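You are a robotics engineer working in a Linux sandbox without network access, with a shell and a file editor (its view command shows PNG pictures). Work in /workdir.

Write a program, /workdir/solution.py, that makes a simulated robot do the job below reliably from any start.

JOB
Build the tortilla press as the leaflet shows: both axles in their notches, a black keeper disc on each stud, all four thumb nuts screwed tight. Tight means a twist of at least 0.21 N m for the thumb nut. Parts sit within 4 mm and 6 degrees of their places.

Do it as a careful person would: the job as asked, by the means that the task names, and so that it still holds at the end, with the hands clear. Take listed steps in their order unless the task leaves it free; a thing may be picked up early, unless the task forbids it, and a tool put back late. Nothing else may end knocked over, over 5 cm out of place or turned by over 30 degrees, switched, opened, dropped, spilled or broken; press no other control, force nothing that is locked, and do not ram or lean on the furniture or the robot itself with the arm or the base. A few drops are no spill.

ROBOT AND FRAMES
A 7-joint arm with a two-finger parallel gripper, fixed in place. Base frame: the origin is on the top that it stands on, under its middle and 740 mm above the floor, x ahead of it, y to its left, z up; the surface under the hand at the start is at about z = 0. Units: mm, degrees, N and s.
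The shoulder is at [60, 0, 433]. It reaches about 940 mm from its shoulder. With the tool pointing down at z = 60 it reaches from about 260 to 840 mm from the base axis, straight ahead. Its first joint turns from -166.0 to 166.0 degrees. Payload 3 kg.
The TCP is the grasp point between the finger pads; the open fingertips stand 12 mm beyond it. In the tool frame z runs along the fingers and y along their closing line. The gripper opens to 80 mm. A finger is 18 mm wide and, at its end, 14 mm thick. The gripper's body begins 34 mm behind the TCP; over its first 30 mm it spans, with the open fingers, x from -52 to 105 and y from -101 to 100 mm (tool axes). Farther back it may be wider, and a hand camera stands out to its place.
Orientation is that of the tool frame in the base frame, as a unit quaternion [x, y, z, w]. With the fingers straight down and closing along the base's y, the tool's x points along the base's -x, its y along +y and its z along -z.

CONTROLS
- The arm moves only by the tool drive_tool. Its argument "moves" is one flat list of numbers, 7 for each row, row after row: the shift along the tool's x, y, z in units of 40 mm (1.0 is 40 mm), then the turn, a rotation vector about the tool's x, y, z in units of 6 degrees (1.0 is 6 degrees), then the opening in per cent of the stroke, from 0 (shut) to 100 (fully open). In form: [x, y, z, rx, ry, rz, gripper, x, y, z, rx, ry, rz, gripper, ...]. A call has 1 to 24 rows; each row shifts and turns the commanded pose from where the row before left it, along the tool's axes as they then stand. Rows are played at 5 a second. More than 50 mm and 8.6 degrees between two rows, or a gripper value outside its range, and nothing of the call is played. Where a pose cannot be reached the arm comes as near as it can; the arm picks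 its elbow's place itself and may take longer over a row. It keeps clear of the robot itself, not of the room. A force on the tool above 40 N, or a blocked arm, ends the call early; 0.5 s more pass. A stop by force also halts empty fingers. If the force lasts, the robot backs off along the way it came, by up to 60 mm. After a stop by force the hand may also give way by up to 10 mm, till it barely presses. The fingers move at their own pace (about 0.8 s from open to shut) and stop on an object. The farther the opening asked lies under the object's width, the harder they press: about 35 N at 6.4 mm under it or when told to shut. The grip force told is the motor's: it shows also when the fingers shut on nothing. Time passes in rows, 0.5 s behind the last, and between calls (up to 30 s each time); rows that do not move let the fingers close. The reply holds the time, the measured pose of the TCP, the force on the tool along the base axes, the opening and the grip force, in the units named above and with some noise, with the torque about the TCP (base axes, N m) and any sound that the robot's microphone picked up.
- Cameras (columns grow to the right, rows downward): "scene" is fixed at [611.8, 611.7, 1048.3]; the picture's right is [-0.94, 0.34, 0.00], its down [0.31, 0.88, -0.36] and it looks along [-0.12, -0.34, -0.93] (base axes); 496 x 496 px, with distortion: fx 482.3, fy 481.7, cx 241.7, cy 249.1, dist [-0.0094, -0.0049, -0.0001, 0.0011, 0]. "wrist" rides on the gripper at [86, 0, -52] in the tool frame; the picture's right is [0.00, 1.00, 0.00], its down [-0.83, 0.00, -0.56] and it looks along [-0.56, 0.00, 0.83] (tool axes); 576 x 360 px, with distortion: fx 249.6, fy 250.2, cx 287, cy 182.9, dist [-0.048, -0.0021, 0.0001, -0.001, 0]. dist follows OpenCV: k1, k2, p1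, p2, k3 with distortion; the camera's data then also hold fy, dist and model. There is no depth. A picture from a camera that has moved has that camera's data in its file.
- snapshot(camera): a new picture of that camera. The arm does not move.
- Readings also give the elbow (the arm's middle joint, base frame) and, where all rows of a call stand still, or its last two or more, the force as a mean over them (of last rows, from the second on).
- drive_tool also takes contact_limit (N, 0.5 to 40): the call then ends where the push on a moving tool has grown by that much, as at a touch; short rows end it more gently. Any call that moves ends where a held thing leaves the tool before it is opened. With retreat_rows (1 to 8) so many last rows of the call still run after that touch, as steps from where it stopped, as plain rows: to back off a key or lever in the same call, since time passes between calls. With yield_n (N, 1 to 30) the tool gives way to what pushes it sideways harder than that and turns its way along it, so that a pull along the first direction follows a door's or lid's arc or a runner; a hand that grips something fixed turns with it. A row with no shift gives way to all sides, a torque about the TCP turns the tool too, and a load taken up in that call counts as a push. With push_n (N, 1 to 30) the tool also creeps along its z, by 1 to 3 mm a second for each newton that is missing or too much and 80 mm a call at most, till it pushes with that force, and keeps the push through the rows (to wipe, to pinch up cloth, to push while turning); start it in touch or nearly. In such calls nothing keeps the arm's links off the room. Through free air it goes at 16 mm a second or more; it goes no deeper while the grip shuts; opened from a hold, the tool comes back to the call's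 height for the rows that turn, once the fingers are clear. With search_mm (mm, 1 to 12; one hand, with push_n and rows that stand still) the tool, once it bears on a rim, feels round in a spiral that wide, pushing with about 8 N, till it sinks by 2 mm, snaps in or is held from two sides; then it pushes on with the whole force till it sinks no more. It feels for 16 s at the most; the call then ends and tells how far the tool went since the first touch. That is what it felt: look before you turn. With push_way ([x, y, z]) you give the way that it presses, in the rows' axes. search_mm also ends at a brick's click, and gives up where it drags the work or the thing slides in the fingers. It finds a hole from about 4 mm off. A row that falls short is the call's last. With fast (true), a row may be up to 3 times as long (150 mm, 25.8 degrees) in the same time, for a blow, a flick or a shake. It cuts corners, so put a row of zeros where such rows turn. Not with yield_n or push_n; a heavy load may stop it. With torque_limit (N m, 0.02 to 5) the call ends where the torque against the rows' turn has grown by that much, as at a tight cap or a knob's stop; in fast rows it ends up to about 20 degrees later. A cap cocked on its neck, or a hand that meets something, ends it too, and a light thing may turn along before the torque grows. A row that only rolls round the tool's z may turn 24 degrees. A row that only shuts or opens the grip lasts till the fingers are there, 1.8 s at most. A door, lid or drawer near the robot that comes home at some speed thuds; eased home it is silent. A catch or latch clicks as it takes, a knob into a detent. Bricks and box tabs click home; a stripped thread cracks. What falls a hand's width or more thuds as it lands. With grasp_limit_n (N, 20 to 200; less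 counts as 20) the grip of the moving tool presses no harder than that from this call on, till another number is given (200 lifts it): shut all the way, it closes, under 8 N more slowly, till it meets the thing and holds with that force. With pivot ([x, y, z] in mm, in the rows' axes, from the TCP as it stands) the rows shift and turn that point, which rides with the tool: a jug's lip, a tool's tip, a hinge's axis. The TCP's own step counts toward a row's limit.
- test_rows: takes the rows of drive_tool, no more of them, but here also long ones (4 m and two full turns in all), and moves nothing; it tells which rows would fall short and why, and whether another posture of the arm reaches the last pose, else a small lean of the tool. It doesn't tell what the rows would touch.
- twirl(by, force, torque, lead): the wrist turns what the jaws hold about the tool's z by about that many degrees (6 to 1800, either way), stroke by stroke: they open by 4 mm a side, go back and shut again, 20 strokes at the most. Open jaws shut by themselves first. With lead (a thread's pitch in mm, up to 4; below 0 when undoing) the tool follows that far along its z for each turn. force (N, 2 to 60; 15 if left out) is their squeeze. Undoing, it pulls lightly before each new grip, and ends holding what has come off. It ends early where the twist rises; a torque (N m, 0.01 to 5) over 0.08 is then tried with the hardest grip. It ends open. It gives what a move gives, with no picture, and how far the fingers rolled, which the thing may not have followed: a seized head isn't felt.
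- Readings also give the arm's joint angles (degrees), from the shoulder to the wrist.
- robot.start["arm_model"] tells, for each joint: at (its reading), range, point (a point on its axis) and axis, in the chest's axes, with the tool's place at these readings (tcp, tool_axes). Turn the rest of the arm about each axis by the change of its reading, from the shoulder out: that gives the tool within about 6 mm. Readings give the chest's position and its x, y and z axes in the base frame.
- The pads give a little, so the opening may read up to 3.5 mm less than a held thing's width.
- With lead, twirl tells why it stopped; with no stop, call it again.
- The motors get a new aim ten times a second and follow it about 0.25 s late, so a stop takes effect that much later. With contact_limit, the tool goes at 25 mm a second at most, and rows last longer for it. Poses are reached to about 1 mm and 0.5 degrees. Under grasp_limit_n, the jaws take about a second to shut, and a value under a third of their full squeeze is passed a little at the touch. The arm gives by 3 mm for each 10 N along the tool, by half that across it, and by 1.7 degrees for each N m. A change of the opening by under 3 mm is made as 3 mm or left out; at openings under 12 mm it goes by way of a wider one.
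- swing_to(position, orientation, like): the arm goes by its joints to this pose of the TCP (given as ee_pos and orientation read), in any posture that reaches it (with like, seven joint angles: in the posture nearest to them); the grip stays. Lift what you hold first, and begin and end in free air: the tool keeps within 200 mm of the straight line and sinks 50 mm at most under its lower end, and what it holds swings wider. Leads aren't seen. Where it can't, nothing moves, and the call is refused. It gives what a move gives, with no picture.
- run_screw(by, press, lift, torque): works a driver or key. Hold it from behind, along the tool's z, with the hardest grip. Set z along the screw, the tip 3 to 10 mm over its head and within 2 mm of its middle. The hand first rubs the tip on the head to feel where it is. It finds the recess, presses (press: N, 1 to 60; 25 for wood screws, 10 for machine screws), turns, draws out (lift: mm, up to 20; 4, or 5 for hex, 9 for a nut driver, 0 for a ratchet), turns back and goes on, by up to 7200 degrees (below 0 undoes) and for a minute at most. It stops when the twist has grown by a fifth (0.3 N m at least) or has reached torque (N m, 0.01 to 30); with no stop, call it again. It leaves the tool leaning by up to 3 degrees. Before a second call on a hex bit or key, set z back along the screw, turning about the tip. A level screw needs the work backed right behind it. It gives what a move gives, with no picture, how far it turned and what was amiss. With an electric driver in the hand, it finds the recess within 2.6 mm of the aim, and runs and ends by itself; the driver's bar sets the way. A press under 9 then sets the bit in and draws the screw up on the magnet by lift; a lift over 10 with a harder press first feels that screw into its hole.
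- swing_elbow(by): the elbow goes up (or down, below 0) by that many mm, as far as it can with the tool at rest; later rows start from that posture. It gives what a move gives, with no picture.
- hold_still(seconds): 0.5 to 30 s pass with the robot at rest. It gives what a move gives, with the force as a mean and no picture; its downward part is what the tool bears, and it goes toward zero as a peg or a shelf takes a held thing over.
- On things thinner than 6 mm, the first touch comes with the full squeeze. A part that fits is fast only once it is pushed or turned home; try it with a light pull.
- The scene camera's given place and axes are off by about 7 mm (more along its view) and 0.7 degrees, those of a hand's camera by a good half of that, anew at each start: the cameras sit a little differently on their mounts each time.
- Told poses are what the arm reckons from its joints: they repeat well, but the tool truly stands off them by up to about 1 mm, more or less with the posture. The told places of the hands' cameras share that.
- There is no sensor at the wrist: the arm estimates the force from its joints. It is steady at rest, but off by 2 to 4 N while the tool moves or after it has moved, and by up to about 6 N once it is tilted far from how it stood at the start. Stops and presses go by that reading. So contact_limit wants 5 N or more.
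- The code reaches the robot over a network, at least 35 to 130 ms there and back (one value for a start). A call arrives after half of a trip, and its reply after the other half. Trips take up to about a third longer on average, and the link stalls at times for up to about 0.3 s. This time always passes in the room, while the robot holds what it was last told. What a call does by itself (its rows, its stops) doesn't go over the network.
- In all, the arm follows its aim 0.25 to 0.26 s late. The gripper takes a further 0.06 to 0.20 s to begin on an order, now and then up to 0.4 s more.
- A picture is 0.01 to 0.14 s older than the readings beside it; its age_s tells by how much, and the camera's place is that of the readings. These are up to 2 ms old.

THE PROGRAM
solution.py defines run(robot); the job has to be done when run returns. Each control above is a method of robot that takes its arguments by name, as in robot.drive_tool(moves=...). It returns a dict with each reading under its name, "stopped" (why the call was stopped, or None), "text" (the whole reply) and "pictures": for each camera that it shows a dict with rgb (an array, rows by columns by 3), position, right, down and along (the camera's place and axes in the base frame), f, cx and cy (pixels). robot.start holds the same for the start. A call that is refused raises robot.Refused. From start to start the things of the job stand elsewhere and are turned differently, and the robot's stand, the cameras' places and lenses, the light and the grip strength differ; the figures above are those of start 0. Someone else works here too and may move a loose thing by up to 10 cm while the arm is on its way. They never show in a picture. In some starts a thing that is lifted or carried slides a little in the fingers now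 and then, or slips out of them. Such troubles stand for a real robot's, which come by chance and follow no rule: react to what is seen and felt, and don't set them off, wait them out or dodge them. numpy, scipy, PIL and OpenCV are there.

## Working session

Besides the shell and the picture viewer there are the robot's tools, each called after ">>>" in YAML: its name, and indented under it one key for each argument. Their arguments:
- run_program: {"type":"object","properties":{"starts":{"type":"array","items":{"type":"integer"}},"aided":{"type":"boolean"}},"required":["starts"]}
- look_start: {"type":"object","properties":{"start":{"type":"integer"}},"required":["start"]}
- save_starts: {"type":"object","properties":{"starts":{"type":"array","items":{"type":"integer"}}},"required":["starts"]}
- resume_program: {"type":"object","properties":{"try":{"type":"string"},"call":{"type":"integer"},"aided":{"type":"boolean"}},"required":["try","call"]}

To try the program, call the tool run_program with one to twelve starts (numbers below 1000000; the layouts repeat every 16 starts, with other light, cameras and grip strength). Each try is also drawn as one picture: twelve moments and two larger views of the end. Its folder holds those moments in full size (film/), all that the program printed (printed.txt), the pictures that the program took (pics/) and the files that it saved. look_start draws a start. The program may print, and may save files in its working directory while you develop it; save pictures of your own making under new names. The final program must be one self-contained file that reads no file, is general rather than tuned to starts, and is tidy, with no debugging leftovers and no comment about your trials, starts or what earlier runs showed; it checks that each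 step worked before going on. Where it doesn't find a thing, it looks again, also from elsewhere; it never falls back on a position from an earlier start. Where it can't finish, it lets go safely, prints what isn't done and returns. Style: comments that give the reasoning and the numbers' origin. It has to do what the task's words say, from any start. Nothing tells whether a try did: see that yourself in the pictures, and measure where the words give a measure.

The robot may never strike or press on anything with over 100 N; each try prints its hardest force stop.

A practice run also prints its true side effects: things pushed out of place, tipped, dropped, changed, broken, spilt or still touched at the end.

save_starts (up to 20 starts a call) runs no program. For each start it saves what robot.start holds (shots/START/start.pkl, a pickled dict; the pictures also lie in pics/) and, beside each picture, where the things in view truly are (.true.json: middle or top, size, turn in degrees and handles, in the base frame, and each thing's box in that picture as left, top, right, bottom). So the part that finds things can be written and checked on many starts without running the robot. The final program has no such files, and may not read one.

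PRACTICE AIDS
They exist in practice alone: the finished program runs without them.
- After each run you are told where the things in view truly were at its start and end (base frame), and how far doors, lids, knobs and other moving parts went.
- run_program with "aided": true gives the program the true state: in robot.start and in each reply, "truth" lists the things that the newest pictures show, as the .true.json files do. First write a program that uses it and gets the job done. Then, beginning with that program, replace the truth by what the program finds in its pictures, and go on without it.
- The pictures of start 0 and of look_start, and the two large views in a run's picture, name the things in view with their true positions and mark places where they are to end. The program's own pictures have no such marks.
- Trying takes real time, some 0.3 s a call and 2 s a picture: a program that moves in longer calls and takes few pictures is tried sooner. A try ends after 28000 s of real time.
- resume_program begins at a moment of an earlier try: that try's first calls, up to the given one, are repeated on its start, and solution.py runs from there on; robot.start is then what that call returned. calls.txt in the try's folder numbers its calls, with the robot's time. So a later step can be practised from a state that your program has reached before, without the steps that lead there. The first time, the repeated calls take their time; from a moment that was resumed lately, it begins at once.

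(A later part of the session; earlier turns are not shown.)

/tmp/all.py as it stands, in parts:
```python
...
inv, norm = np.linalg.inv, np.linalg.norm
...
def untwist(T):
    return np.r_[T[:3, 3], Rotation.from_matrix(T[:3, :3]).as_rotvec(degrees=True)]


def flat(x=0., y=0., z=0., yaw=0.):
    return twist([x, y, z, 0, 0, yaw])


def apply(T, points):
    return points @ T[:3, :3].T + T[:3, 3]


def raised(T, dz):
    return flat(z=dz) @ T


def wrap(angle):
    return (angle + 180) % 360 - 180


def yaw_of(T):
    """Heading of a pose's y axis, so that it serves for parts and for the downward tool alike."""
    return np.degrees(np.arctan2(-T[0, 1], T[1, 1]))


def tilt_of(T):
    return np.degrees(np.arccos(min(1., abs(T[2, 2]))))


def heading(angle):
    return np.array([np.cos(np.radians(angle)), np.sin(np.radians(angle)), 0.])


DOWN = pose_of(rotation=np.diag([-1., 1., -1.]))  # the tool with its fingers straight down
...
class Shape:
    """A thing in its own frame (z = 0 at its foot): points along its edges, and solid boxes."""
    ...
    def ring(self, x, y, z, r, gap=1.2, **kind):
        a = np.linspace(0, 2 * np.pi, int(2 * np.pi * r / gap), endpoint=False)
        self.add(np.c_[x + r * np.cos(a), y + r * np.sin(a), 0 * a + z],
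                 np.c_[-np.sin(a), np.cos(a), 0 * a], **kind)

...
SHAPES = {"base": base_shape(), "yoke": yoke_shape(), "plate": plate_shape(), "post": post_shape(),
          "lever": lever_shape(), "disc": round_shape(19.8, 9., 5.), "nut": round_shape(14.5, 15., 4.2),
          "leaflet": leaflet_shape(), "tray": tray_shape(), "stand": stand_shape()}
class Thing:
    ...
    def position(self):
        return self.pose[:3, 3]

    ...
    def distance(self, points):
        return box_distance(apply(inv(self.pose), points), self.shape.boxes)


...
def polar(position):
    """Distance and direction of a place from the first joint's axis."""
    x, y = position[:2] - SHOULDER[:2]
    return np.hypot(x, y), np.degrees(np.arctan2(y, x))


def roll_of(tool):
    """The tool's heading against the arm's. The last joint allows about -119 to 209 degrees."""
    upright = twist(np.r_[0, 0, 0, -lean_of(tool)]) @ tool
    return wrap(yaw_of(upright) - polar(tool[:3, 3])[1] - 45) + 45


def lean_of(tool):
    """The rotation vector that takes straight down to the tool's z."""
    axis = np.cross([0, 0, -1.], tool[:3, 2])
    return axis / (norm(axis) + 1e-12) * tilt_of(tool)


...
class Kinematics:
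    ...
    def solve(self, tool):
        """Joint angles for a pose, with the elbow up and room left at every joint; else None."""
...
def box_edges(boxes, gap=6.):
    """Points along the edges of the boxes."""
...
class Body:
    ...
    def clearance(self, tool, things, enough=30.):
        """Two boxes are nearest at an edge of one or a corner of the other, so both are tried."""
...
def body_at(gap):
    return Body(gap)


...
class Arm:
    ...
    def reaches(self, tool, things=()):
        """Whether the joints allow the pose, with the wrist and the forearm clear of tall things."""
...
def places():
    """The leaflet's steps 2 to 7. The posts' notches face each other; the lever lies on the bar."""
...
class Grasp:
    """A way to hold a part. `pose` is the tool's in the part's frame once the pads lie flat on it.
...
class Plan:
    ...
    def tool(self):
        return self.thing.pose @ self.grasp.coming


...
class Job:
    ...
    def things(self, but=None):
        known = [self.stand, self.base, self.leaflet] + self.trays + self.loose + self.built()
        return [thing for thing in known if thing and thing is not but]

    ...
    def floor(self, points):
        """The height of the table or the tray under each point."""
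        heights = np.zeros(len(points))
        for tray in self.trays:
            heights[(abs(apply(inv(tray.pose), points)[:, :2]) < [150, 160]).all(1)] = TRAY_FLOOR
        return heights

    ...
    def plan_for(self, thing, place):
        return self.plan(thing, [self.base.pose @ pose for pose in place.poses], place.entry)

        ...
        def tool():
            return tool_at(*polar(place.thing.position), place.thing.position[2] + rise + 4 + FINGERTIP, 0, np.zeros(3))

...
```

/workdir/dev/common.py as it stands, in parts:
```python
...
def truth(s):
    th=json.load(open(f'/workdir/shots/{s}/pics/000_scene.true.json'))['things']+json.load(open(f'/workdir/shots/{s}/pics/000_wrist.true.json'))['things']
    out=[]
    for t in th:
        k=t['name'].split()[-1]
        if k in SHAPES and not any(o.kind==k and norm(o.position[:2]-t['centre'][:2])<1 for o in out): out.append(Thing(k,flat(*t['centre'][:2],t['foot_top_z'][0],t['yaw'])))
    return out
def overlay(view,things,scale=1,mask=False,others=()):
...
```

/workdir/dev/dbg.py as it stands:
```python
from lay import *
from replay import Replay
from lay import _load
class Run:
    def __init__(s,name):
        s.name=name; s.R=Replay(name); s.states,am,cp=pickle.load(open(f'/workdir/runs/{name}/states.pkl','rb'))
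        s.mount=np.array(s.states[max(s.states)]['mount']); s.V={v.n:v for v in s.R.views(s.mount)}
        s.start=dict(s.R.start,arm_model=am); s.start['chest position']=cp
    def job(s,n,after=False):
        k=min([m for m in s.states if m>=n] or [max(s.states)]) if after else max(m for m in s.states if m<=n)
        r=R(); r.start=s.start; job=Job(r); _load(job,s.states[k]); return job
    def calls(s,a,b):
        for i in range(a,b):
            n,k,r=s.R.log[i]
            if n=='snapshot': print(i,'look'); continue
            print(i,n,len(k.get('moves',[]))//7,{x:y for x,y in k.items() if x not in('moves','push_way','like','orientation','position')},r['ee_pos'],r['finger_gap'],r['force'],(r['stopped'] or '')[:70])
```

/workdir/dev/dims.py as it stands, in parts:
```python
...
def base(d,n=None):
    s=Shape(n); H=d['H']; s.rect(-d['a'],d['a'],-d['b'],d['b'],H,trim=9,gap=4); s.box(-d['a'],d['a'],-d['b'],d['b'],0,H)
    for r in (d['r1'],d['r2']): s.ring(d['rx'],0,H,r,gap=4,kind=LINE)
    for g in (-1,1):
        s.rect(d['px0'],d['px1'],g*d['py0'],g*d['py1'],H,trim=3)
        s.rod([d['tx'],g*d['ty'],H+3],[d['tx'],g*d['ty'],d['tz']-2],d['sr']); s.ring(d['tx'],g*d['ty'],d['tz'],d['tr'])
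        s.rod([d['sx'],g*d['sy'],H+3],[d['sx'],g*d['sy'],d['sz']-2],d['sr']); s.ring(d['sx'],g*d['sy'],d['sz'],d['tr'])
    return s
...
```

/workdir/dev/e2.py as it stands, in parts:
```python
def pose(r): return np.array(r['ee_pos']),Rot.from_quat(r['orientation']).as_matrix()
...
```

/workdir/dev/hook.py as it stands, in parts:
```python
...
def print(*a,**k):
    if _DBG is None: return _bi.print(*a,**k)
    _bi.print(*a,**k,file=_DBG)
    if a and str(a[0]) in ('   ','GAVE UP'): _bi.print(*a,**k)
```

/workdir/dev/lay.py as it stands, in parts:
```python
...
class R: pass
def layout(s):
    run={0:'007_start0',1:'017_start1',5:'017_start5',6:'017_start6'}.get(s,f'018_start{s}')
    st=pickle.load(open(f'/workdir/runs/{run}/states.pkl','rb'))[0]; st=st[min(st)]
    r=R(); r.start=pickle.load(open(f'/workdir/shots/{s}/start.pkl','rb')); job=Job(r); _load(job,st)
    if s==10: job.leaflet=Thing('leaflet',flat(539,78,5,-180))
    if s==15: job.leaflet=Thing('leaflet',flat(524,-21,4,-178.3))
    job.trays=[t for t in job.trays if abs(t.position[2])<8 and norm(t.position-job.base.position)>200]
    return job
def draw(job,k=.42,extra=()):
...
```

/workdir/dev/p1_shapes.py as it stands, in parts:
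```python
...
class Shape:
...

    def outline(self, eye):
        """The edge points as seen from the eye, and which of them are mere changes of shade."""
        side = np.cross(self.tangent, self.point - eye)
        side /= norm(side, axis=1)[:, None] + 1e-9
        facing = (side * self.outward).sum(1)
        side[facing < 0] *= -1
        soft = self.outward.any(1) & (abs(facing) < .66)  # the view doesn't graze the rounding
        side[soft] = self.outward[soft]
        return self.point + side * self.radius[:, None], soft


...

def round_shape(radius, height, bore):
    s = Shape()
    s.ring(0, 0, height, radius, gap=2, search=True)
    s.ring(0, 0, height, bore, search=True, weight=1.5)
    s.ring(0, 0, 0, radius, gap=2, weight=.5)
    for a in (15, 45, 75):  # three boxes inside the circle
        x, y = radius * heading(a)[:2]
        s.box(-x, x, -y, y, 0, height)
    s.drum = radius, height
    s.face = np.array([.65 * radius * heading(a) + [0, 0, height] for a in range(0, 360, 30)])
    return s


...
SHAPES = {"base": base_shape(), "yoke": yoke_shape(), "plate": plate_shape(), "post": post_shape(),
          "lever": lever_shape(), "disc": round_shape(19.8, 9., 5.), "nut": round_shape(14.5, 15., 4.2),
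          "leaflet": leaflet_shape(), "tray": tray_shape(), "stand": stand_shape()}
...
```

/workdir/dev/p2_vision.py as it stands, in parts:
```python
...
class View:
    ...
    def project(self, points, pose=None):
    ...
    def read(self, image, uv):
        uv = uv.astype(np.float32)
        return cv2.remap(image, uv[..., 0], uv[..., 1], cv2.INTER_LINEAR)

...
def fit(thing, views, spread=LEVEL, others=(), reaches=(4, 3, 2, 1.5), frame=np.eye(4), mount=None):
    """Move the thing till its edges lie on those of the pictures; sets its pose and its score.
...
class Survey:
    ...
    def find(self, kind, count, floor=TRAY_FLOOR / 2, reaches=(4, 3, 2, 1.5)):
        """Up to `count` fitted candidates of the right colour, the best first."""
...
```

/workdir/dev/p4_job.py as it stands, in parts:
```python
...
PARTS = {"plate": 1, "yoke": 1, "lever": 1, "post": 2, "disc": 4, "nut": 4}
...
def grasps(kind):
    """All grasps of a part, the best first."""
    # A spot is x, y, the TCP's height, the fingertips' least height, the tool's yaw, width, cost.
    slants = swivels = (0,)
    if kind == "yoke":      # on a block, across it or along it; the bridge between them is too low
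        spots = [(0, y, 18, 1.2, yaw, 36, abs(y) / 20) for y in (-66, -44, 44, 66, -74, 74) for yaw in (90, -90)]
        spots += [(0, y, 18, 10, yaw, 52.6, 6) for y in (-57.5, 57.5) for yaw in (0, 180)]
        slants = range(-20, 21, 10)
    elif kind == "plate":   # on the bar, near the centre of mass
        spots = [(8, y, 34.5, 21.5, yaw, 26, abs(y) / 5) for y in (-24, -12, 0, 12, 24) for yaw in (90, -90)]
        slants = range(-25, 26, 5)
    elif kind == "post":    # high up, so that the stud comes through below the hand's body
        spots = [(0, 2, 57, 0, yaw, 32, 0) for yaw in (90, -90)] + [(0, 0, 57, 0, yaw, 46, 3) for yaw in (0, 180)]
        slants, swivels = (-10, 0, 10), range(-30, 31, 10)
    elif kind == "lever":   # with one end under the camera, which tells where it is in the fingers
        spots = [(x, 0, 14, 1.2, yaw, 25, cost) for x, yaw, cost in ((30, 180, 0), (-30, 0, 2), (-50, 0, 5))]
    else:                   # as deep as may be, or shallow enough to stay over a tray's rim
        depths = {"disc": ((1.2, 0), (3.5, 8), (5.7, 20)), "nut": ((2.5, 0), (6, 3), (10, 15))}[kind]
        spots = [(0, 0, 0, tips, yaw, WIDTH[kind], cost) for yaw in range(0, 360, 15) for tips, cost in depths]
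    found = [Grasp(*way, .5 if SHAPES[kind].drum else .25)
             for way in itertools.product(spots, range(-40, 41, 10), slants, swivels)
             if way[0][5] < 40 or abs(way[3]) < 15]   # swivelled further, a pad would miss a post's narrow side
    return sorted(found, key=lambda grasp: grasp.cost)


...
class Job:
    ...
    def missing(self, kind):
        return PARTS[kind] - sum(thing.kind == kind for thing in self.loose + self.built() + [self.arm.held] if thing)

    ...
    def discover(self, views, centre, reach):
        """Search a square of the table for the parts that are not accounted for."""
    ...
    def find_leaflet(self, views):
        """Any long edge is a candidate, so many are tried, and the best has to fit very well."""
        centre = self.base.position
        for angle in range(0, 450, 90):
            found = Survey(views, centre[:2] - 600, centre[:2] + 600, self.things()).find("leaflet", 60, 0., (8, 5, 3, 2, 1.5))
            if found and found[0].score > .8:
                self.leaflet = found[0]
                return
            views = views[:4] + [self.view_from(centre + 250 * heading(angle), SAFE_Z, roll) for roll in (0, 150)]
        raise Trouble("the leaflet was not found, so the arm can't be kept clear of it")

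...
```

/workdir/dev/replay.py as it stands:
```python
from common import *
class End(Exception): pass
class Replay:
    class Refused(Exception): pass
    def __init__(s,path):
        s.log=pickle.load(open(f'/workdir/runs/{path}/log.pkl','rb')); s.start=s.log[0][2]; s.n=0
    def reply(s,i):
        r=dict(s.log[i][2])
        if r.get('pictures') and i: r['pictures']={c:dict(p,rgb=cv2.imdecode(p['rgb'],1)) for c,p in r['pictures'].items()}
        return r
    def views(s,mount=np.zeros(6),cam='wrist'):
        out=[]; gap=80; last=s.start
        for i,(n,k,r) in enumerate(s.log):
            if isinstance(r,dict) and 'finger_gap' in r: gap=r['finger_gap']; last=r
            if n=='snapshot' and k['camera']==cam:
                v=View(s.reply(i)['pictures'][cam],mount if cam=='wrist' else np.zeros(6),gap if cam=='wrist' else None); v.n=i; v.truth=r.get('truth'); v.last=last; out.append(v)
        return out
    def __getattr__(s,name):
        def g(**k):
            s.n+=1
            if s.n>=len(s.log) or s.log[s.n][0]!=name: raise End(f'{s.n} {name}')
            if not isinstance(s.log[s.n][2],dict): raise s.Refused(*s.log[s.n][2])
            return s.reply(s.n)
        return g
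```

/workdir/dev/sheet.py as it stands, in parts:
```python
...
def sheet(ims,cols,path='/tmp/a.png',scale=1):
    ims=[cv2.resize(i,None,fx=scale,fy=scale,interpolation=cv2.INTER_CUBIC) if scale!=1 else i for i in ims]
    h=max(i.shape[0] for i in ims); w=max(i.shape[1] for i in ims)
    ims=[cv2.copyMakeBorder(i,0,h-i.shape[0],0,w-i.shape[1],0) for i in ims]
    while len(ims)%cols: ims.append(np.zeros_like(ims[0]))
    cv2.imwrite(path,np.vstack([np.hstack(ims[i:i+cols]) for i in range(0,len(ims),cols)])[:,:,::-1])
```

```bash
cd /workdir/runs; for r in 007_start0 016_start0 017_* 018_*; do echo $r $(stat -c '%w' $r/solution.py | cut -c12-19) $(stat -c '%y' $r/log.pkl | cut -c12-19) $(tail -1 $r/calls.txt | cut -c1-30); done; nproc; ps aux --sort=-%cpu | head -5; sed -n 120,200p 019_start5/debug.txt | cut -c1-260
```

```text
007_start0 09:25:15 09:31:40 142 239.7 s snapshot
016_start0 11:11:34 11:16:10 146 352.7 s drive_tool
017_start1 11:19:07 11:20:54 32 64.3 s snapshot
017_start2 11:19:39 11:21:21 29 58.1 s snapshot
017_start3 11:19:07 11:20:43 29 62.6 s snapshot
017_start4 11:19:07 11:19:47 15 32.7 s drive_tool
017_start5 11:19:35 11:21:19 29 60.5 s snapshot
017_start6 11:19:07 11:20:46 29 60.2 s snapshot
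017_start7 11:19:39 11:21:21 29 60.1 s snapshot
017_start8 11:19:39 11:21:19 29 58.6 s snapshot
018_start10 11:27:37 11:30:30 37 98.0 s snapshot
018_start11 11:28:20 11:31:13 38 99.9 s snapshot
018_start12 11:26:55 11:29:30 42 107.5 s snapshot
018_start13 11:26:54 11:29:18 38 95.4 s snapshot
018_start14 11:28:19 11:31:08 35 92.8 s snapshot
018_start15 11:26:55 11:29:19 37 92.5 s snapshot
018_start2 11:28:19 11:31:07 35 93.2 s snapshot
018_start3 11:28:22 11:30:53 40 88.1 s snapshot
018_start4 11:27:39 11:30:54 38 103.0 s snapshot
018_start7 11:27:37 11:30:47 36 96.3 s snapshot
018_start8 11:27:38 11:30:41 38 97.9 s snapshot
018_start9 11:26:55 11:30:02 39 84.6 s snapshot
2
USER       PID %CPU %MEM    VSZ   RSS TTY      STAT START   TIME COMMAND
agent     3854  6.4  0.0   5824  3120 ?        S    12:40   0:00 bash /dev/fd/3
root      2351  0.2  0.0      0     0 ?        I    11:07   0:13 [kdamond.0]
root         1  0.2  0.3  65504 13164 ?        S<Ll 08:40   0:33 /process_api --firecracker-init --addr 0.0.0.0:2024 --max-ws-buffer-size 32768 --block-local-connections --log-vsock-port 5002 --control-vsock-port 5001 --listen-vsock-port 2024 --tcp-readiness-only --auth-required
  gap 38.2 43.8 [0.1, -0.2, -0.3, -0.3, -0.0, -0.0]
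  grip [-1.5, 0.0, 1.1, 0.4, -1.3, 0.1] 0.55 0.55 38.2
  grip [-1.1, 0.3, 0.8, 0.2, -0.7, 0.0] 0.51 0.38 38.0
  base [-0.0, 0.7, -0.2, 0.0, -0.0, -0.2] 0.73
  grip [-0.1, 0.2, 0.2, 0.1, 0.1, 0.0] 0.51 0.51 38.0
[310]   lowered [-1.8, 0.8, 1.9, 0.2, -0.4, 0.1] h -2.2 [1.1, 0.5, 2.6]
  placed [0.7, -0.0, -1.9, 0.4, 0.3, 0.0] 0.64
thumb nut on short stud 1
[316]   plan nut cost 6.2 open 40 [0.0, 0.0, 18.0, -0.0, -0.0, -150.0] [0.0, 0.0, -0.0]
  take [180.6, 281.1, 4.0] 0.5 score 0.75 tilt 0.0
  gap 29.2 43.4 [0.0, -0.0, 0.6, -0.1, 0.2, 0.2]
  grip [-0.5, -0.0, 0.2, 0.1, 0.8, -0.0] 0.77 0.77 29.2
  grip [0.2, 0.0, -0.1, 0.2, -0.3, -0.0] 0.73 0.73 29.2
  base [-0.4, 0.1, 0.0, -0.0, -0.0, 0.2] 0.81
  grip [0.3, -0.0, -0.2, 0.0, 0.1, 0.0] 0.78 0.78 29.2
[330]   lowered [-0.1, -0.0, -7.6, 0.0, 0.4, -0.0] h 7.6 [-1.5, -1.7, 0.5]
  base [0.4, -0.3, -0.1, 0.0, -0.0, 0.0] 0.70
  twirled h 4.0 None  -22.1, 95.2, 29.8, 37.0, 113.4]
elbow: [271.0, 214.9, 559.0]
chest position: [0.0, 0.2, 433.0]
chest axes: [[1.0, 0.0, 0.0], [0.0, 1.0, 0.0], [0.0, 0.0, 1.0]]
stops so far: 3, the hardest at 43 N
fingers rolled: 1030.0
strokes: 7
  twirled h 2.0 None , -16.6, 95.2, 23.1, 36.2, 107.3]
elbow: [283.0, 199.9, 563.0]
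chest position: [0.0, 0.2, 433.0]
chest axes: [[1.0, 0.0, 0.0], [0.0, 1.0, 0.0], [0.0, 0.0, 1.0]]
stops so far: 3, the hardest at 43 N
fingers rolled: 890.0
strokes: 6
  twirled h 0.2 the twist at the wrist rose to the torque asked for ]
chest position: [0.0, 0.2, 433.0]
chest axes: [[1.0, 0.0, 0.0], [0.0, 1.0, 0.0], [0.0, 0.0, 1.0]]
stops so far: 3, the hardest at 43 N
fingers rolled: 320.0
strokes: 8
stopped: the twist at the wrist rose to the torque asked for
  placed [-0.7, -0.1, -1.0, 0.4, -0.6, 0.0] 0.91
thumb nut on short stud 2
[345]   plan nut cost 6.3 open 40 [0.0, 0.0, 18.0, 0.0, 0.0, 0.0] [0.0, 0.0, 0.0]
  take [322.8, 270.1, 4.0] 0.5 score 0.77 tilt 0.0
  gap 28.3 44.5 [0.4, -0.3, 0.4, -0.0, -0.0, 0.4]
  grip [0.1, -0.1, -0.3, 0.0, 1.0, 0.0] 0.77 0.77 28.3
  grip [1.2, -0.0, -0.8, 0.1, 0.7, -0.0] 0.80 0.77 28.3
  base [0.1, -0.1, 0.1, 0.0, 0.0, 0.1] 0.70
  grip [-1.8, 0.1, 1.1, -0.0, -0.9, 0.0] 0.80 0.80 28.3
  grip [-0.9, 0.1, 0.6, 0.0, -0.5, -0.0] 0.80 0.80 28.3
  grip [0.2, -0.0, -0.1, -0.0, 0.1, 0.0] 0.80 0.80 28.3
[364]   lowered [-0.2, 0.1, -7.2, 0.1, -0.2, -0.1] h 7.2 [0.8, -1.4, -0.1]
  base [0.3, -0.0, -0.0, -0.0, -0.0, -0.1] 0.10
  twirled h 3.7 None -20.7, 110.1, 30.4, 29.4, 110.7]
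elbow: [286.9, 167.9, 597.2]
chest position: [0.0, 0.2, 433.0]
chest axes: [[1.0, 0.0, 0.0], [0.0, 1.0, 0.0], [0.0, 0.0, 1.0]]
stops so far: 3, the hardest at 43 N
fingers rolled: 1030.0
strokes: 7
  twirled h 0.4 None  -20.4, 109.2, 29.8, 30.6, 111.4]
elbow: [290.1, 166.8, 594.1]
chest position: [0.0, 0.2, 433.0]
chest axes: [[1.0, 0.0, 0.0], [0.0, 1.0, 0.0], [0.0, 0.0, 1.0]]
stops so far: 3, the hardest at 43 N
fingers rolled: 900.0
strokes: 6
  twirled h -0.3 the twist at the wrist rose to the torque asked for ]
chest position: [0.0, 0.2, 433.0]
chest axes: [[1.0, 0.0, 0.0], [0.0, 1.0, 0.0], [0.0, 0.0, 1.0]]
stops so far: 3, the hardest at 43 N
fingers rolled: 235.0
strokes: 5
stopped: the twist at the wrist rose to the torque asked for
  placed [-0.3, -0.1, -1.0, 0.1, 0.2, 0.0] 0.91
thumb nut on tall stud 1
[379]   plan nut cost 6.2 open 40 [0.0, 0.0, 18.0, 0.0, 0.0, 60.0] [0.0, 0.0, 0.0]
  take [412.8, 442.5, -0.0] 0.5 score 0.47 tilt 0.0
  gap 0.0 33.7 [0.4, -0.1, 0.2, 0.4, -0.0, 0.2]
    the fingers did not get round the nut
[387]   plan nut cost 6.2 open 40 [0.0, 0.0, 18.0, -0.0, -0.0, -120.0] [0.0, 0.0, 0.0]
    the nut is not where it was
[390] [391]   plan nut cost 6.2 open 40 [0.0, 0.0, 18.0, -0.0, -0.0, -120.0] [0.0, 0.0, 0.0]
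```

```bash
cd /workdir/runs; grep -A22 "^top plate" 019_start2/debug.txt | cut -c1-170 | head -24; cd ../dev; cat > g3.py <<'E'
from lay import *
for s in range(16):
    job=layout(s); job.loose=[t for t in job.loose if t.kind!='yoke']; job.places[0].thing=Thing('yoke',job.base.pose@job.places[0].poses[0])
    t=[t for t in job.loose if t.kind=='plate'][0]; t.pose=flat(*t.position[:2],4,yaw_of(t.pose)); r,a=polar(t.position); p0=t.pose
    pts=box_edges(t.shape.boxes)+[0,0,1]; out=[]
    for d in (0,20,40,60,80):
        t.pose=flat(*-d*heading(a))@p0; p=job.plan_for(t,job.places[1])
        out.append(f'{d}: c{min(o.distance(apply(t.pose,pts)).min() for o in job.things(t)):.0f} s{untwist(inv(p.grasp.pose)@p.grasp.coming)[3]:.0f} t{tilt_of(p.grasp.pose):.0f} y{p.grasp.pose[1,3]:.0f}')
        if p.cost<6: break
    print(s,round(r),round(wrap(2*(yaw_of(p0)-a))/2),out,flush=True)
E
python g3.py
```

```text
top plate
[68]   plan plate cost 20.7 open 48 [8.0, 24.0, 46.0, -8.0, -8.0, -90.0] [25.0, -0.0, 0.0]
  take [862.9, 314.6, 3.9] 176.7 score 0.69 tilt 0.1
  gap 29.7 24.5 [0.2, -0.0, -0.1, -0.6, 0.1, 0.2]
  grip [-0.7, -0.7, 1.4, 0.4, 1.0, 0.2] 0.17 0.16 27.8
  grip [1.4, 0.3, -0.1, -0.1, 4.3, -0.0] 0.19 0.34 25.6
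  base [0.4, 0.3, 0.1, 0.0, -0.0, -0.4] 0.71
  grip [-0.3, 0.0, 4.7, -2.4, 2.9, -0.6] 0.32 0.52 25.6
  grip [-2.0, 0.3, 4.3, 2.1, 6.1, 0.4] 0.44 0.78 25.6
  grip [2.0, -0.0, -5.8, 0.0, -0.2, 0.1] 0.27 0.39 25.6
[95]   lowered [-2.8, -0.4, -19.1, -0.1, -0.2, -0.3] h 19.0 [1.0, -0.5, -2.6]
  felt stopped in row 1: it sank and bears again, or is held from two sides; the commanded pose is now the measured one [-0.2, -0.7, -5.0, -0.3, -1.6, 1.1]
  rocked [-0.6, -0.8, -4.5, -0.1, -1.4, 1.3] [2.8, 1.1, -0.1]
  rocked [-1.5, -0.8, -4.1, -0.4, -1.4, 1.5] [1.0, 1.0, 3.1]
  rocked [-1.3, -0.7, -4.0, -0.1, -1.6, 1.4] [1.0, 1.2, 4.8]
  grip [-0.1, 0.1, -1.2, 0.4, 2.7, -0.4] 0.28 0.40 25.6
  grip [-0.6, 0.2, -0.6, -0.1, 3.4, 0.2] 0.28 0.35 25.6
  base [0.0, -0.1, -0.3, -0.0, -0.0, 0.3] 0.77
  grip [3.0, -0.3, -3.5, 3.1, -8.3, 0.8] 0.26 0.35 25.6
  grip [-0.5, 0.6, 5.5, 0.7, -3.9, 1.1] 0.33 0.42 25.9
  grip [-3.5, -0.6, 6.2, -0.9, 7.0, 0.1] 0.41 0.73 25.9
[122]   lowered [-2.3, -1.3, 1.7, -0.4, 7.2, 1.1] h -0.9 [1.5, -1.6, -3.9]
  placed [-0.1, -1.0, -0.8, 0.3, -0.7, 0.6] 0.86
0 821 -21 ['0: c30 s10 t10 y0', '20: c28 s5 t0 y0']
1 834 69 ['0: c-2 s0 t20 y12', '20: c-2 s0 t10 y12', '40: c-2 s0 t10 y0']
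2 863 -25 ['0: c29 s25 t10 y24', '20: c29 s20 t10 y0', '40: c10 s10 t10 y0', '60: c-2 s5 t0 y12']
3 859 -25 ['0: c29 s25 t20 y0', '20: c30 s20 t0 y12', '40: c11 s10 t0 y12', '60: c-1 s5 t0 y0']
4 820 -27 ['0: c28 s10 t10 y0', '20: c30 s5 t0 y0']
5 861 31 ['0: c5 s25 t10 y-24', '20: c12 s25 t0 y0', '40: c9 s15 t0 y0', '60: c-2 s5 t0 y-12']
6 843 31 ['0: c7 s20 t10 y0', '20: c16 s15 t0 y0', '40: c11 s5 t0 y-12']
7 834 53 ['0: c13 s-0 t20 y-12', '20: c22 s5 t10 y0']
8 828 -26 ['0: c29 s15 t0 y12', '20: c30 s10 t0 y0']
9 837 -26 ['0: c29 s20 t0 y12', '20: c28 s10 t0 y12', '40: c9 s5 t0 y0']
10 837 60 ['0: c8 s-5 t20 y12', '20: c-2 s0 t20 y0', '40: c-2 s0 t10 y0']
11 857 -24 ['0: c28 s25 t20 y0', '20: c29 s20 t0 y0', '40: c11 s10 t0 y12', '60: c-2 s5 t0 y0']
12 846 68 ['0: c21 s0 t20 y24', '20: c29 s0 t10 y24', '40: c37 s-5 t10 y0']
13 811 -25 ['0: c29 s5 t10 y0']
14 857 -16 ['0: c29 s-25 t20 y0', '20: c29 s20 t0 y0', '40: c10 s-10 t0 y12', '60: c-2 s-5 t0 y0']
15 831 73 ['0: c16 s-0 t20 y0', '20: c9 s5 t10 y0']
```

```bash
cd /workdir/dev; cat > g4.py <<'E'
from dbg import *
ims=[]
for run in ('019_start1','019_start2','019_start5'):
    U=Run(run); log=U.R.log
    for n,v in U.V.items():
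        g=v.last['finger_gap']
        if 37<g<39.9 and v.last['gripper_force']>10 and not any(37<U.V[m].last['finger_gap']<39.9 for m in U.V if n-6<m<n) and v.tool[2,3]<60 and tilt_of(v.tool)<2:
            z0=v.tool[2,3]
            prev=[log[i][2]['ee_pos'][2] for i in range(n-3,n) if 'ee_pos' in log[i][2]]
            job=U.job(n); t=min((t for t in job.loose if t.kind=='disc'),key=lambda t:norm(t.position[:2]-v.tool[:2,3]))
            fl=job.floor(t.position[None])[0]; zz=prev[-2]-fl
            grip=inv(flat(0,0,zz)@DOWN)
            a=Thing('disc',v.tool@grip); fit(a,[v],np.array([5,.5,.1,1,1,1]),(),(8,5,4,3,2,1.5,1.5),frame=inv(grip))
            b=Thing('disc',v.tool@grip); fit(b,[v],np.array([5,.5,5,1,8,1]),(),(8,5,4,3,2,1.5,1.5),frame=inv(grip))
            print(run,n,round(zz,1),untwist(inv(v.tool)@a.pose@inv(grip)),round(a.score,2),untwist(inv(v.tool)@b.pose@inv(grip)),round(b.score,2))
            c=v.project(a.position[None])[0].astype(int)*4
            ims.append(overlay(v,[a],4)[c[1]-260:c[1]+200,c[0]-250:c[0]+250])
sheet(ims[:9],3)
E
python g4.py
```

```text
019_start1 166 13.0 [-0.9  0.4  0.  -0.1  0.4  0. ] 0.57 [-0.9  0.4 -0.  -0.1  0.5  0. ] 0.57
019_start1 190 13.0 [ 0.1  0.5  0.   0.5 -0.6 -0. ] 0.56 [-1.5  0.3  0.9  0.2 -1.   0. ] 0.52
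019_start1 211 13.5 [-0.6  0.2  0.  -0.2  0.  -0. ] 0.55 [-0.8  0.2  0.1 -0.3 -0.1 -0. ] 0.56
019_start2 210 13.5 [-0.5  0.1  0.  -0.   1.   0. ] 0.54 [-1.1  0.2  1.2  0.4 -1.5  0. ] 0.6
019_start2 235 13.0 [ 0.6  0.1  0.   0.1 -0.2  0. ] 0.59 [-0.7  0.1  0.9  0.2 -1.   0. ] 0.61
019_start2 262 13.8 [-1.5  0.2  0.   0.4  0.6 -0. ] 0.6 [-1.4  0.2 -0.1  0.4  0.7 -0. ] 0.6
019_start2 283 13.2 [-0.6  0.2  0.   0.   1.1  0. ] 0.57 [-1.1  0.2  0.4  0.1  0.9 -0. ] 0.56
019_start5 235 13.1 [ 0.6  0.2  0.   0.3 -0.1  0. ] 0.52 [-1.4  0.2  1.4  0.3 -0.8  0. ] 0.49
019_start5 253 13.0 [ 1.7  0.2  0.  -0.3  0.   0. ] 0.57 [-0.3  0.3  1.5  0.  -1.2  0. ] 0.6
019_start5 276 13.5 [-0.5 -0.2 -0.   0.4 -0.3  0. ] 0.5 [-2.9  0.1  1.7  0.3 -1.7  0. ] 0.56
```

View /tmp/a.png

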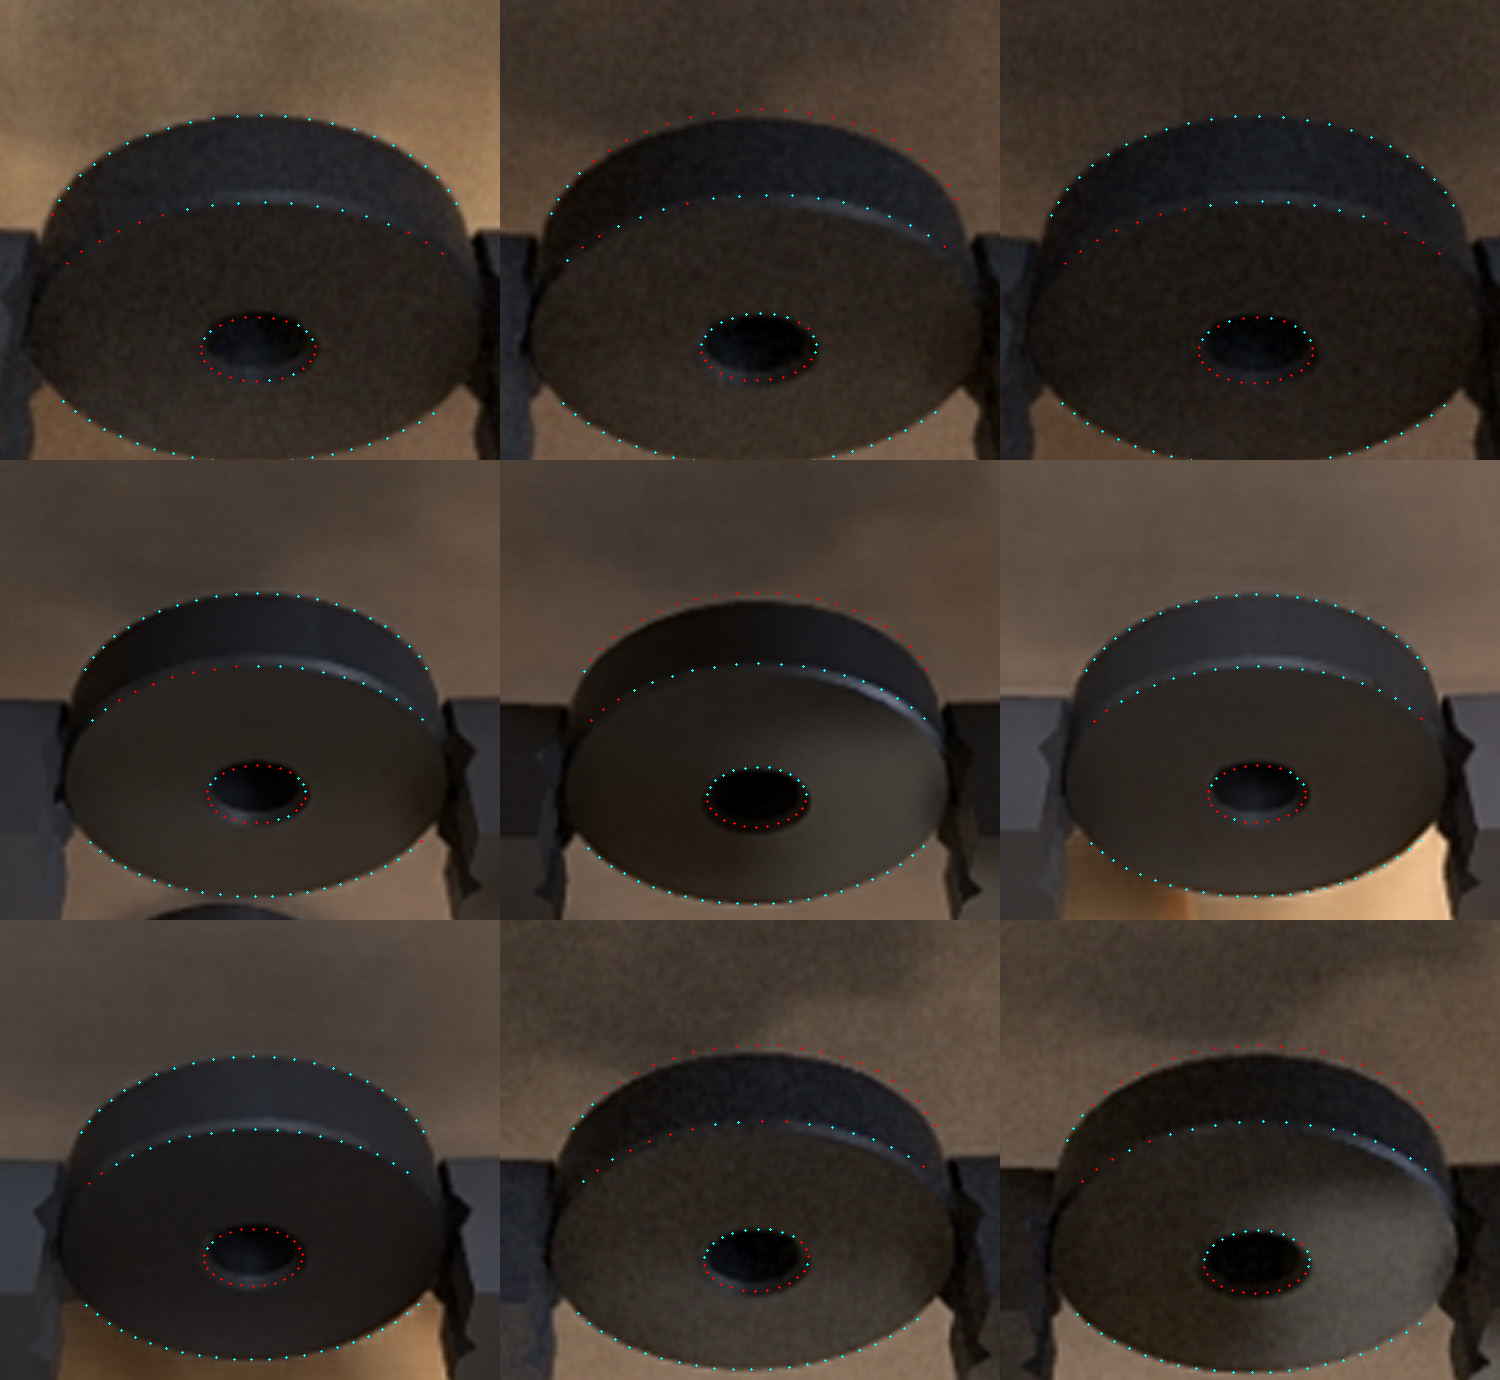

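```bash
cd /workdir/dev; cat > g5.py <<'E'
from dbg import *
def disc(R,r,h=9.,bore=5.,wb=1.5):
    s=Shape()
    for z,up in ((h,1),(0,-1)):
        first=len(s.point); s.ring(0,0,z-up*r,R-r,gap=2,search=up>0,radius=r)
        s.outward[first:]=(np.cross(s.tangent[first:],[0,0,1])+[0,0,up])/np.sqrt(2)
    s.ring(0,0,h,bore,search=True,weight=wb)
    s.boxes=SHAPES['disc'].boxes; s.drum=R,h; s.face=SHAPES['disc'].face
    return s
cases=[]
for run in ('019_start1','019_start2','019_start5'):
    U=Run(run); log=U.R.log; zz=None
    for n,v in U.V.items():
        g=v.last['finger_gap']
        if not(37<g<39.9 and v.last['gripper_force']>10): zz=None; continue
        if zz is None and v.tool[2,3]<60 and tilt_of(v.tool)<2:
            prev=[log[i][2]['ee_pos'][2] for i in range(n-3,n) if 'ee_pos' in log[i][2]]
            job=U.job(n); t=min((t for t in job.loose if t.kind=='disc'),key=lambda t:norm(t.position[:2]-v.tool[:2,3]))
            zz=prev[-2]-job.floor(t.position[None])[0]; cases.append((zz,[]))
        if zz is not None: cases[-1][1].append(v)
old=SHAPES['disc']
for name,sh in [('old',old)]+[((R,r,b,wb),disc(R,r,9,b,wb)) for R,r,b,wb in ((20,.7,5,1.5),(20,1.2,5,1.5),(20,.7,5,.5),(20,1.2,5,.5),(19.8,.7,5,.5),(20,1.2,4.6,.5))]:
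    SHAPES['disc']=sh
    for sp in ([5,.5,5,1,8,1],[5,.5,5,.3,.3,1]):
        out=[]; within=[]
        for zz,vs in cases:
            grip=inv(flat(0,0,zz)@DOWN); o=[]
            for v in vs:
                b=Thing('disc',v.tool@grip); fit(b,[v],np.array(sp),(),(8,5,4,3,2,1.5,1.5),frame=inv(grip)); o.append([*untwist(inv(v.tool)@b.pose@inv(grip)),b.score*10])
            out+=o; within.append(np.std(o,0))
        print(name,sp[4],'mean',np.mean(out,0),'sd',np.std(out,0)[[0,2,4]],'within',np.mean(within,0)[[0,2,4]].round(2).tolist())
E
python g5.py; grep -h "grip \[" ../runs/019_start{1,2}/debug.txt | awk -F'[][,]' '{ if ($4>1.8 || $4<-1.8) print }' | head -20
```

```text
old 8 mean [-1.2  0.2  0.9  0.1 -0.5  0.   5.4] sd [0.8 0.5 0.9] within [0.23, 0.24, 0.46]
old 0.3 mean [-1.2  0.1  0.7 -0.   0.   0.   5.5] sd [1.2 0.6 0.1] within [0.39, 0.23, 0.04]
(20, 0.7, 5, 1.5) 8 mean [-1.   0.1  0.6 -0.  -0.5 -0.   6.5] sd [0.7 0.3 0.3] within [0.1, 0.11, 0.17]
(20, 0.7, 5, 1.5) 0.3 mean [-0.7  0.1  0.3 -0.  -0.  -0.   6.2] sd [0.6 0.4 0. ] within [0.05, 0.07, 0.02]
(20, 1.2, 5, 1.5) 8 mean [-0.1  0.1 -0.1 -0.  -0.7 -0.   6.6] sd [0.7 0.3 0.3] within [0.09, 0.1, 0.16]
(20, 1.2, 5, 1.5) 0.3 mean [ 0.3  0.1 -0.5 -0.  -0.   0.   6.5] sd [0.6 0.3 0. ] within [0.05, 0.06, 0.02]
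(20, 0.7, 5, 0.5) 8 mean [-0.7  0.1  0.3 -0.  -0.1 -0.   7.3] sd [0.7 0.3 0.3] within [0.08, 0.1, 0.16]
(20, 0.7, 5, 0.5) 0.3 mean [-0.7  0.1  0.3 -0.  -0.  -0.   7.3] sd [0.6 0.4 0. ] within [0.05, 0.06, 0.01]
(20, 1.2, 5, 0.5) 8 mean [ 0.1  0.1 -0.2 -0.  -0.4 -0.   7.4] sd [0.7 0.3 0.3] within [0.08, 0.09, 0.13]
(20, 1.2, 5, 0.5) 0.3 mean [ 0.3  0.1 -0.4 -0.  -0.  -0.   7.3] sd [0.6 0.3 0. ] within [0.05, 0.06, 0.01]
(19.8, 0.7, 5, 0.5) 8 mean [ 0.   0.1 -0.2 -0.   0.   0.   7.4] sd [0.7 0.3 0.3] within [0.08, 0.1, 0.16]
(19.8, 0.7, 5, 0.5) 0.3 mean [ 0.   0.1 -0.2 -0.   0.  -0.   7.3] sd [0.6 0.3 0. ] within [0.04, 0.06, 0.01]
(20, 1.2, 4.6, 0.5) 8 mean [ 0.   0.1 -0.2 -0.  -0.4 -0.   6.9] sd [0.7 0.3 0.3] within [0.09, 0.1, 0.15]
(20, 1.2, 4.6, 0.5) 0.3 mean [ 0.3  0.1 -0.4 -0.  -0.  -0.   6.8] sd [0.6 0.3 0. ] within [0.05, 0.06, 0.01]
  grip [-0.5, 0.1, 2.5, -0.1, -0.1, 0.0] 0.14 0.79 28.6
  grip [-0.3, 0.0, 4.7, -2.4, 2.9, -0.6] 0.32 0.52 25.6
  grip [-2.0, 0.3, 4.3, 2.1, 6.1, 0.4] 0.44 0.78 25.6
  grip [2.0, -0.0, -5.8, 0.0, -0.2, 0.1] 0.27 0.39 25.6
  grip [3.0, -0.3, -3.5, 3.1, -8.3, 0.8] 0.26 0.35 25.6
  grip [-0.5, 0.6, 5.5, 0.7, -3.9, 1.1] 0.33 0.42 25.9
  grip [-3.5, -0.6, 6.2, -0.9, 7.0, 0.1] 0.41 0.73 25.9
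  grip [-0.8, -0.2, 1.9, 0.0, 1.1, 0.4] 0.83 0.83 24.8
```

```bash
cd /workdir/dev; python - <<'E'
s=open('p1_shapes.py').read()
old=s[s.index('def round_shape('):s.index('    for a in (15, 45, 75)')]
new='''def round_shape(radius, height, bore, r):
    """A drum whose rims are rounded by r."""
    s = Shape()
    for z, up in ((height, 1), (0, -1)):
        first = len(s.point)
        s.ring(0, 0, z - up * r, radius - r, gap=2, search=up > 0, radius=r, weight=1. if r or up > 0 else .5)
        if r:
            s.outward[first:] = (np.cross(s.tangent[first:], [0, 0, 1]) + [0, 0, up]) / np.sqrt(2)
    s.ring(0, 0, height, bore, search=True, weight=1. if r else 1.5)
'''
s=s.replace(old,new).replace('round_shape(19.8, 9., 5.)','round_shape(19.9, 9., 5., 1.)').replace('round_shape(14.5, 15., 4.2)','round_shape(14.5, 15., 4.2, 0.)')
old='''    def outline(self, eye):'''
new='''    def join(self, other, T):
        """Take in another shape that stands square to this one, at the pose T."""
        self.edge = np.r_[self.edge, other.edge + len(self.edge)]
        self.point = np.r_[self.point, apply(T, other.point)]
        self.tangent = np.r_[self.tangent, other.tangent @ T[:3, :3].T]
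        self.outward = np.r_[self.outward, other.outward @ T[:3, :3].T]
        self.boxes = np.r_[self.boxes, np.sort(apply(T, other.boxes), axis=1)]
        for name in ("groove", "search", "weight", "radius"):
            setattr(self, name, np.r_[getattr(self, name), getattr(other, name)])

    def outline(self, eye):'''
s=s.replace(old,new)
open('p1_shapes.py','w').write(s)
s=open('p4_job.py').read()
s=s.replace('find("leaflet", 60,','find("leaflet", 40,').replace('26, abs(y) / 5) for y in (-24, -12, 0, 12, 24)','26, abs(y) / 2.5) for y in (-24, -12, 0, 12, 24)')
open('p4_job.py','w').write(s)
E
cat > g6.py <<'E'
# replay the recorded survey pictures through discover and compare with the truth
from dbg import *
import resource
for run in sys.argv[1:]:
    s=int(run.split('start')[1]); job=layout(s); R_=Replay(run); V=R_.views(job.arm.mount)[:12]; job.loose=[]; t0=time.time()
    job.discover(V,job.base.position,650); tr=truth(s); bad=[]
    for t in job.loose:
        o=min((o for o in tr if o.kind==t.kind),key=lambda o:norm(o.position-t.position))
        if norm((t.position-o.position)[:2])>2.5: bad.append((t.kind,t.position.round().tolist(),round(t.score,2)))
    print(run,{k:job.missing(k) for k in PARTS if job.missing(k)},bad,'disc',[round(t.score,2) for t in job.loose if t.kind=='disc'],'%.0fs'%(time.time()-t0),resource.getrusage(0).ru_maxrss//1000,'MB',flush=True)
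E
python g6.py 019_start1 019_start2 019_start5 018_start3 018_start4 018_start7 018_start8 > /tmp/o1 & python g6.py 018_start9 018_start10 018_start11 018_start12 018_start13 018_start14 018_start15; wait; cat /tmp/o1; python f2.py 2>&1 | head -14
```

```text
018_start9 {'nut': 1} [] disc [0.81, 0.78, 0.75, 0.83] 26s 358 MB
018_start10 {'nut': 2} [] disc [0.87, 0.87, 0.9, 0.84] 29s 358 MB
018_start11 {} [('nut', [1096.0, -120.0, 1.0], 0.79)] disc [0.91, 0.88, 0.85, 0.84] 24s 362 MB
018_start12 {'nut': 2} [('plate', [833.0, 357.0, 4.0], 0.63)] disc [0.88, 0.74, 0.81, 0.69] 24s 374 MB
018_start13 {'nut': 1} [] disc [0.9, 0.89, 0.84, 0.81] 25s 374 MB
018_start14 {'nut': 1} [] disc [0.97, 0.88, 0.83, 0.8] 23s 374 MB
018_start15 {'nut': 1} [] disc [0.89, 0.83, 0.77, 0.74] 23s 374 MB
019_start1 {} [] disc [0.95, 0.93, 0.84, 0.84] 25s 460 MB
019_start2 {'nut': 1} [] disc [0.91, 0.88, 0.87, 0.85] 28s 544 MB
019_start5 {} [] disc [0.92, 0.86, 0.85, 0.86] 24s 595 MB
018_start3 {} [] disc [0.93, 0.89, 0.87, 0.78] 24s 595 MB
018_start4 {} [('nut', [-137.0, 200.0, 1.0], 0.81)] disc [0.89, 0.88, 0.89, 0.86] 26s 595 MB
018_start7 {'nut': 1} [('lever', [370.0, -24.0, 4.0], 0.67)] disc [0.9, 0.89, 0.76, 0.74] 24s 595 MB
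018_start8 {'nut': 2} [] disc [0.81, 0.66, 0.7, 0.65] 23s 595 MB
[528.2  33.1   3.6] 178.96062104097857
((np.float64(3.7), 'leaflet'), 46, -60, [-15.0, -1.0, -0.0], [10.0, 0.0, -10.0], True, False, False, [-52.0, -9.0, -43.0])
((np.float64(3.2), 'leaflet'), 46, -70, [-14.0, -0.0, -0.0], [10.0, -0.0, 0.0], True, False, False, [-52.0, 3.0, -43.0])
((np.float64(2.9), 'stand'), 46, -59, [-7.0, -7.0, -0.0], [0.0, 0.0, -10.0], False, False, False, [-52.0, 3.0, -43.0])
((np.float64(2.3), 'stand'), 46, -71, [-21.0, -7.0, -0.0], [10.0, -0.0, -0.0], False, False, False, [-9.0, 42.0, 12.0])
((np.float64(1.2), 'leaflet'), 46, -80, [-13.0, 0.0, 0.0], [10.0, 0.0, 10.0], True, False, False, [-52.0, 14.0, -43.0])
((np.float64(0.4), 'stand'), 46, -61, [-22.0, -8.0, -0.0], [10.0, 0.0, -10.0], False, False, False, [-9.0, 43.0, 12.0])
((np.float64(-0.1), 'post'), 46, -72, [-28.0, -14.0, -0.0], [10.0, -0.0, -0.0], False, False, False, [-9.0, 42.0, 12.0])
((np.float64(-0.8), 'leaflet'), 46, 108, [-28.0, -14.0, -0.0], [-10.0, 0.0, -0.0], True, True, True, [105.0, 13.0, -48.0])
((np.float64(-2.3), 'stand'), 46, -73, [-35.0, -21.0, -0.0], [10.0, -0.0, 0.0], False, False, False, [-9.0, 42.0, 12.0])
((np.float64(-2.3), 'stand'), 46, 107, [-35.0, -21.0, -0.0], [-10.0, 0.0, 0.0], True, True, True, [9.0, -42.0, 12.0])
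((np.float64(-2.4), 'leaflet'), 46, 98, [-27.0, -14.0, -0.0], [-10.0, 0.0, 10.0], True, True, True, [105.0, -3.0, -48.0])
((np.float64(-2.6), 'stand'), 46, 117, [-36.0, -22.0, -0.0], [-10.0, 0.0, -10.0], True, True, True, [9.0, -38.0, 12.0])
((np.float64(-2.7), 'post'), 46, -81, [-20.0, -7.0, -0.0], [10.0, -0.0, 10.0], False, False, False, [-9.0, 43.0, 12.0])
```

```bash
cd /workdir/dev; cat > f2.py <<'E'
from lay import *
job=layout(4); th=min((t for t in job.loose if t.kind=='post'),key=lambda t:norm(t.position[:2]-(276,105)))
job.loose=[t for t in job.loose if t.kind!='post' or t is th]
print(th.position,yaw_of(th.pose))
out=[]
for z in (57,64):
  for yaw,w in ((90,32),(-90,32),(0,46),(180,46)):
    for tip,slant,sw in itertools.product(range(-30,31,5),range(-20,21,5),range(-30,31,10)):
        if w>40 and abs(sw)>15: continue
        g=Grasp((0,0,z,0,yaw,w,0),tip,slant,sw,.25)
        tool=th.pose@g.coming
        if job.arm.kinematics.solve(tool) is None or job.arm.kinematics.solve(tool@flat(z=-22)) is None: continue
        b=body_at(round(g.span+6))
        cl=min((round(float(b.clearance(tool,[o])),1),o.kind) for o in job.things(th))
        if cl[0]>-1: out.append((cl,z,w,tip,slant,sw,round(roll_of(tool)),lean_of(tool).round().tolist(),job.arm.reaches(tool,job.things()),job.arm.reaches(raised(tool,25),job.things())))
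for z in (57,64):
  for o in sorted([o for o in out if o[1]==z],key=lambda o:-o[0][0])[:8]: print(o)
sheet([draw(job,1.2)],1)
E
timeout 550 python f2.py
```

```text
[275.6 104.5  -0.4] -43.62881331002808
((6.5, 'stand'), 57, 46, 30, -15, -10, 117, [-32.0, -11.0, -0.0], True, True)
((5.1, 'leaflet'), 57, 46, 25, -20, -10, 116, [-33.0, -4.0, -0.0], True, True)
((4.4, 'leaflet'), 57, 32, 5, -20, 30, 169, [-13.0, -14.0, -0.0], True, True)
((4.3, 'leaflet'), 57, 46, 25, -15, -10, 117, [-29.0, -8.0, -0.0], True, True)
((4.0, 'leaflet'), 57, 46, -10, 5, -10, -60, [-11.0, -4.0, -0.0], True, True)
((4.0, 'leaflet'), 57, 46, 30, -20, -10, 115, [-36.0, -8.0, -0.0], True, True)
((2.5, 'stand'), 57, 46, -10, 5, 0, -70, [-11.0, -4.0, -0.0], True, True)
((1.2, 'leaflet'), 57, 46, -10, 5, 10, -80, [-10.0, -3.0, -0.0], True, True)
((8.3, 'leaflet'), 64, 46, 25, -20, -10, 116, [-33.0, -4.0, -0.0], True, True)
((7.1, 'leaflet'), 64, 46, 30, -20, -10, 115, [-36.0, -8.0, -0.0], True, True)
((6.6, 'stand'), 64, 46, 30, -15, -10, 117, [-32.0, -11.0, -0.0], True, True)
((5.5, 'leaflet'), 64, 46, -10, 5, -10, -60, [-11.0, -4.0, -0.0], True, True)
((5.2, 'stand'), 64, 46, 25, -15, -10, 117, [-29.0, -8.0, -0.0], True, True)
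((4.5, 'leaflet'), 64, 46, 30, -15, 0, 106, [-32.0, -10.0, -0.0], True, True)
((4.4, 'leaflet'), 64, 32, 5, -20, 30, 169, [-13.0, -14.0, -0.0], True, True)
((3.1, 'leaflet'), 64, 46, 20, -20, -10, 117, [-29.0, -1.0, -0.0], True, True)
```

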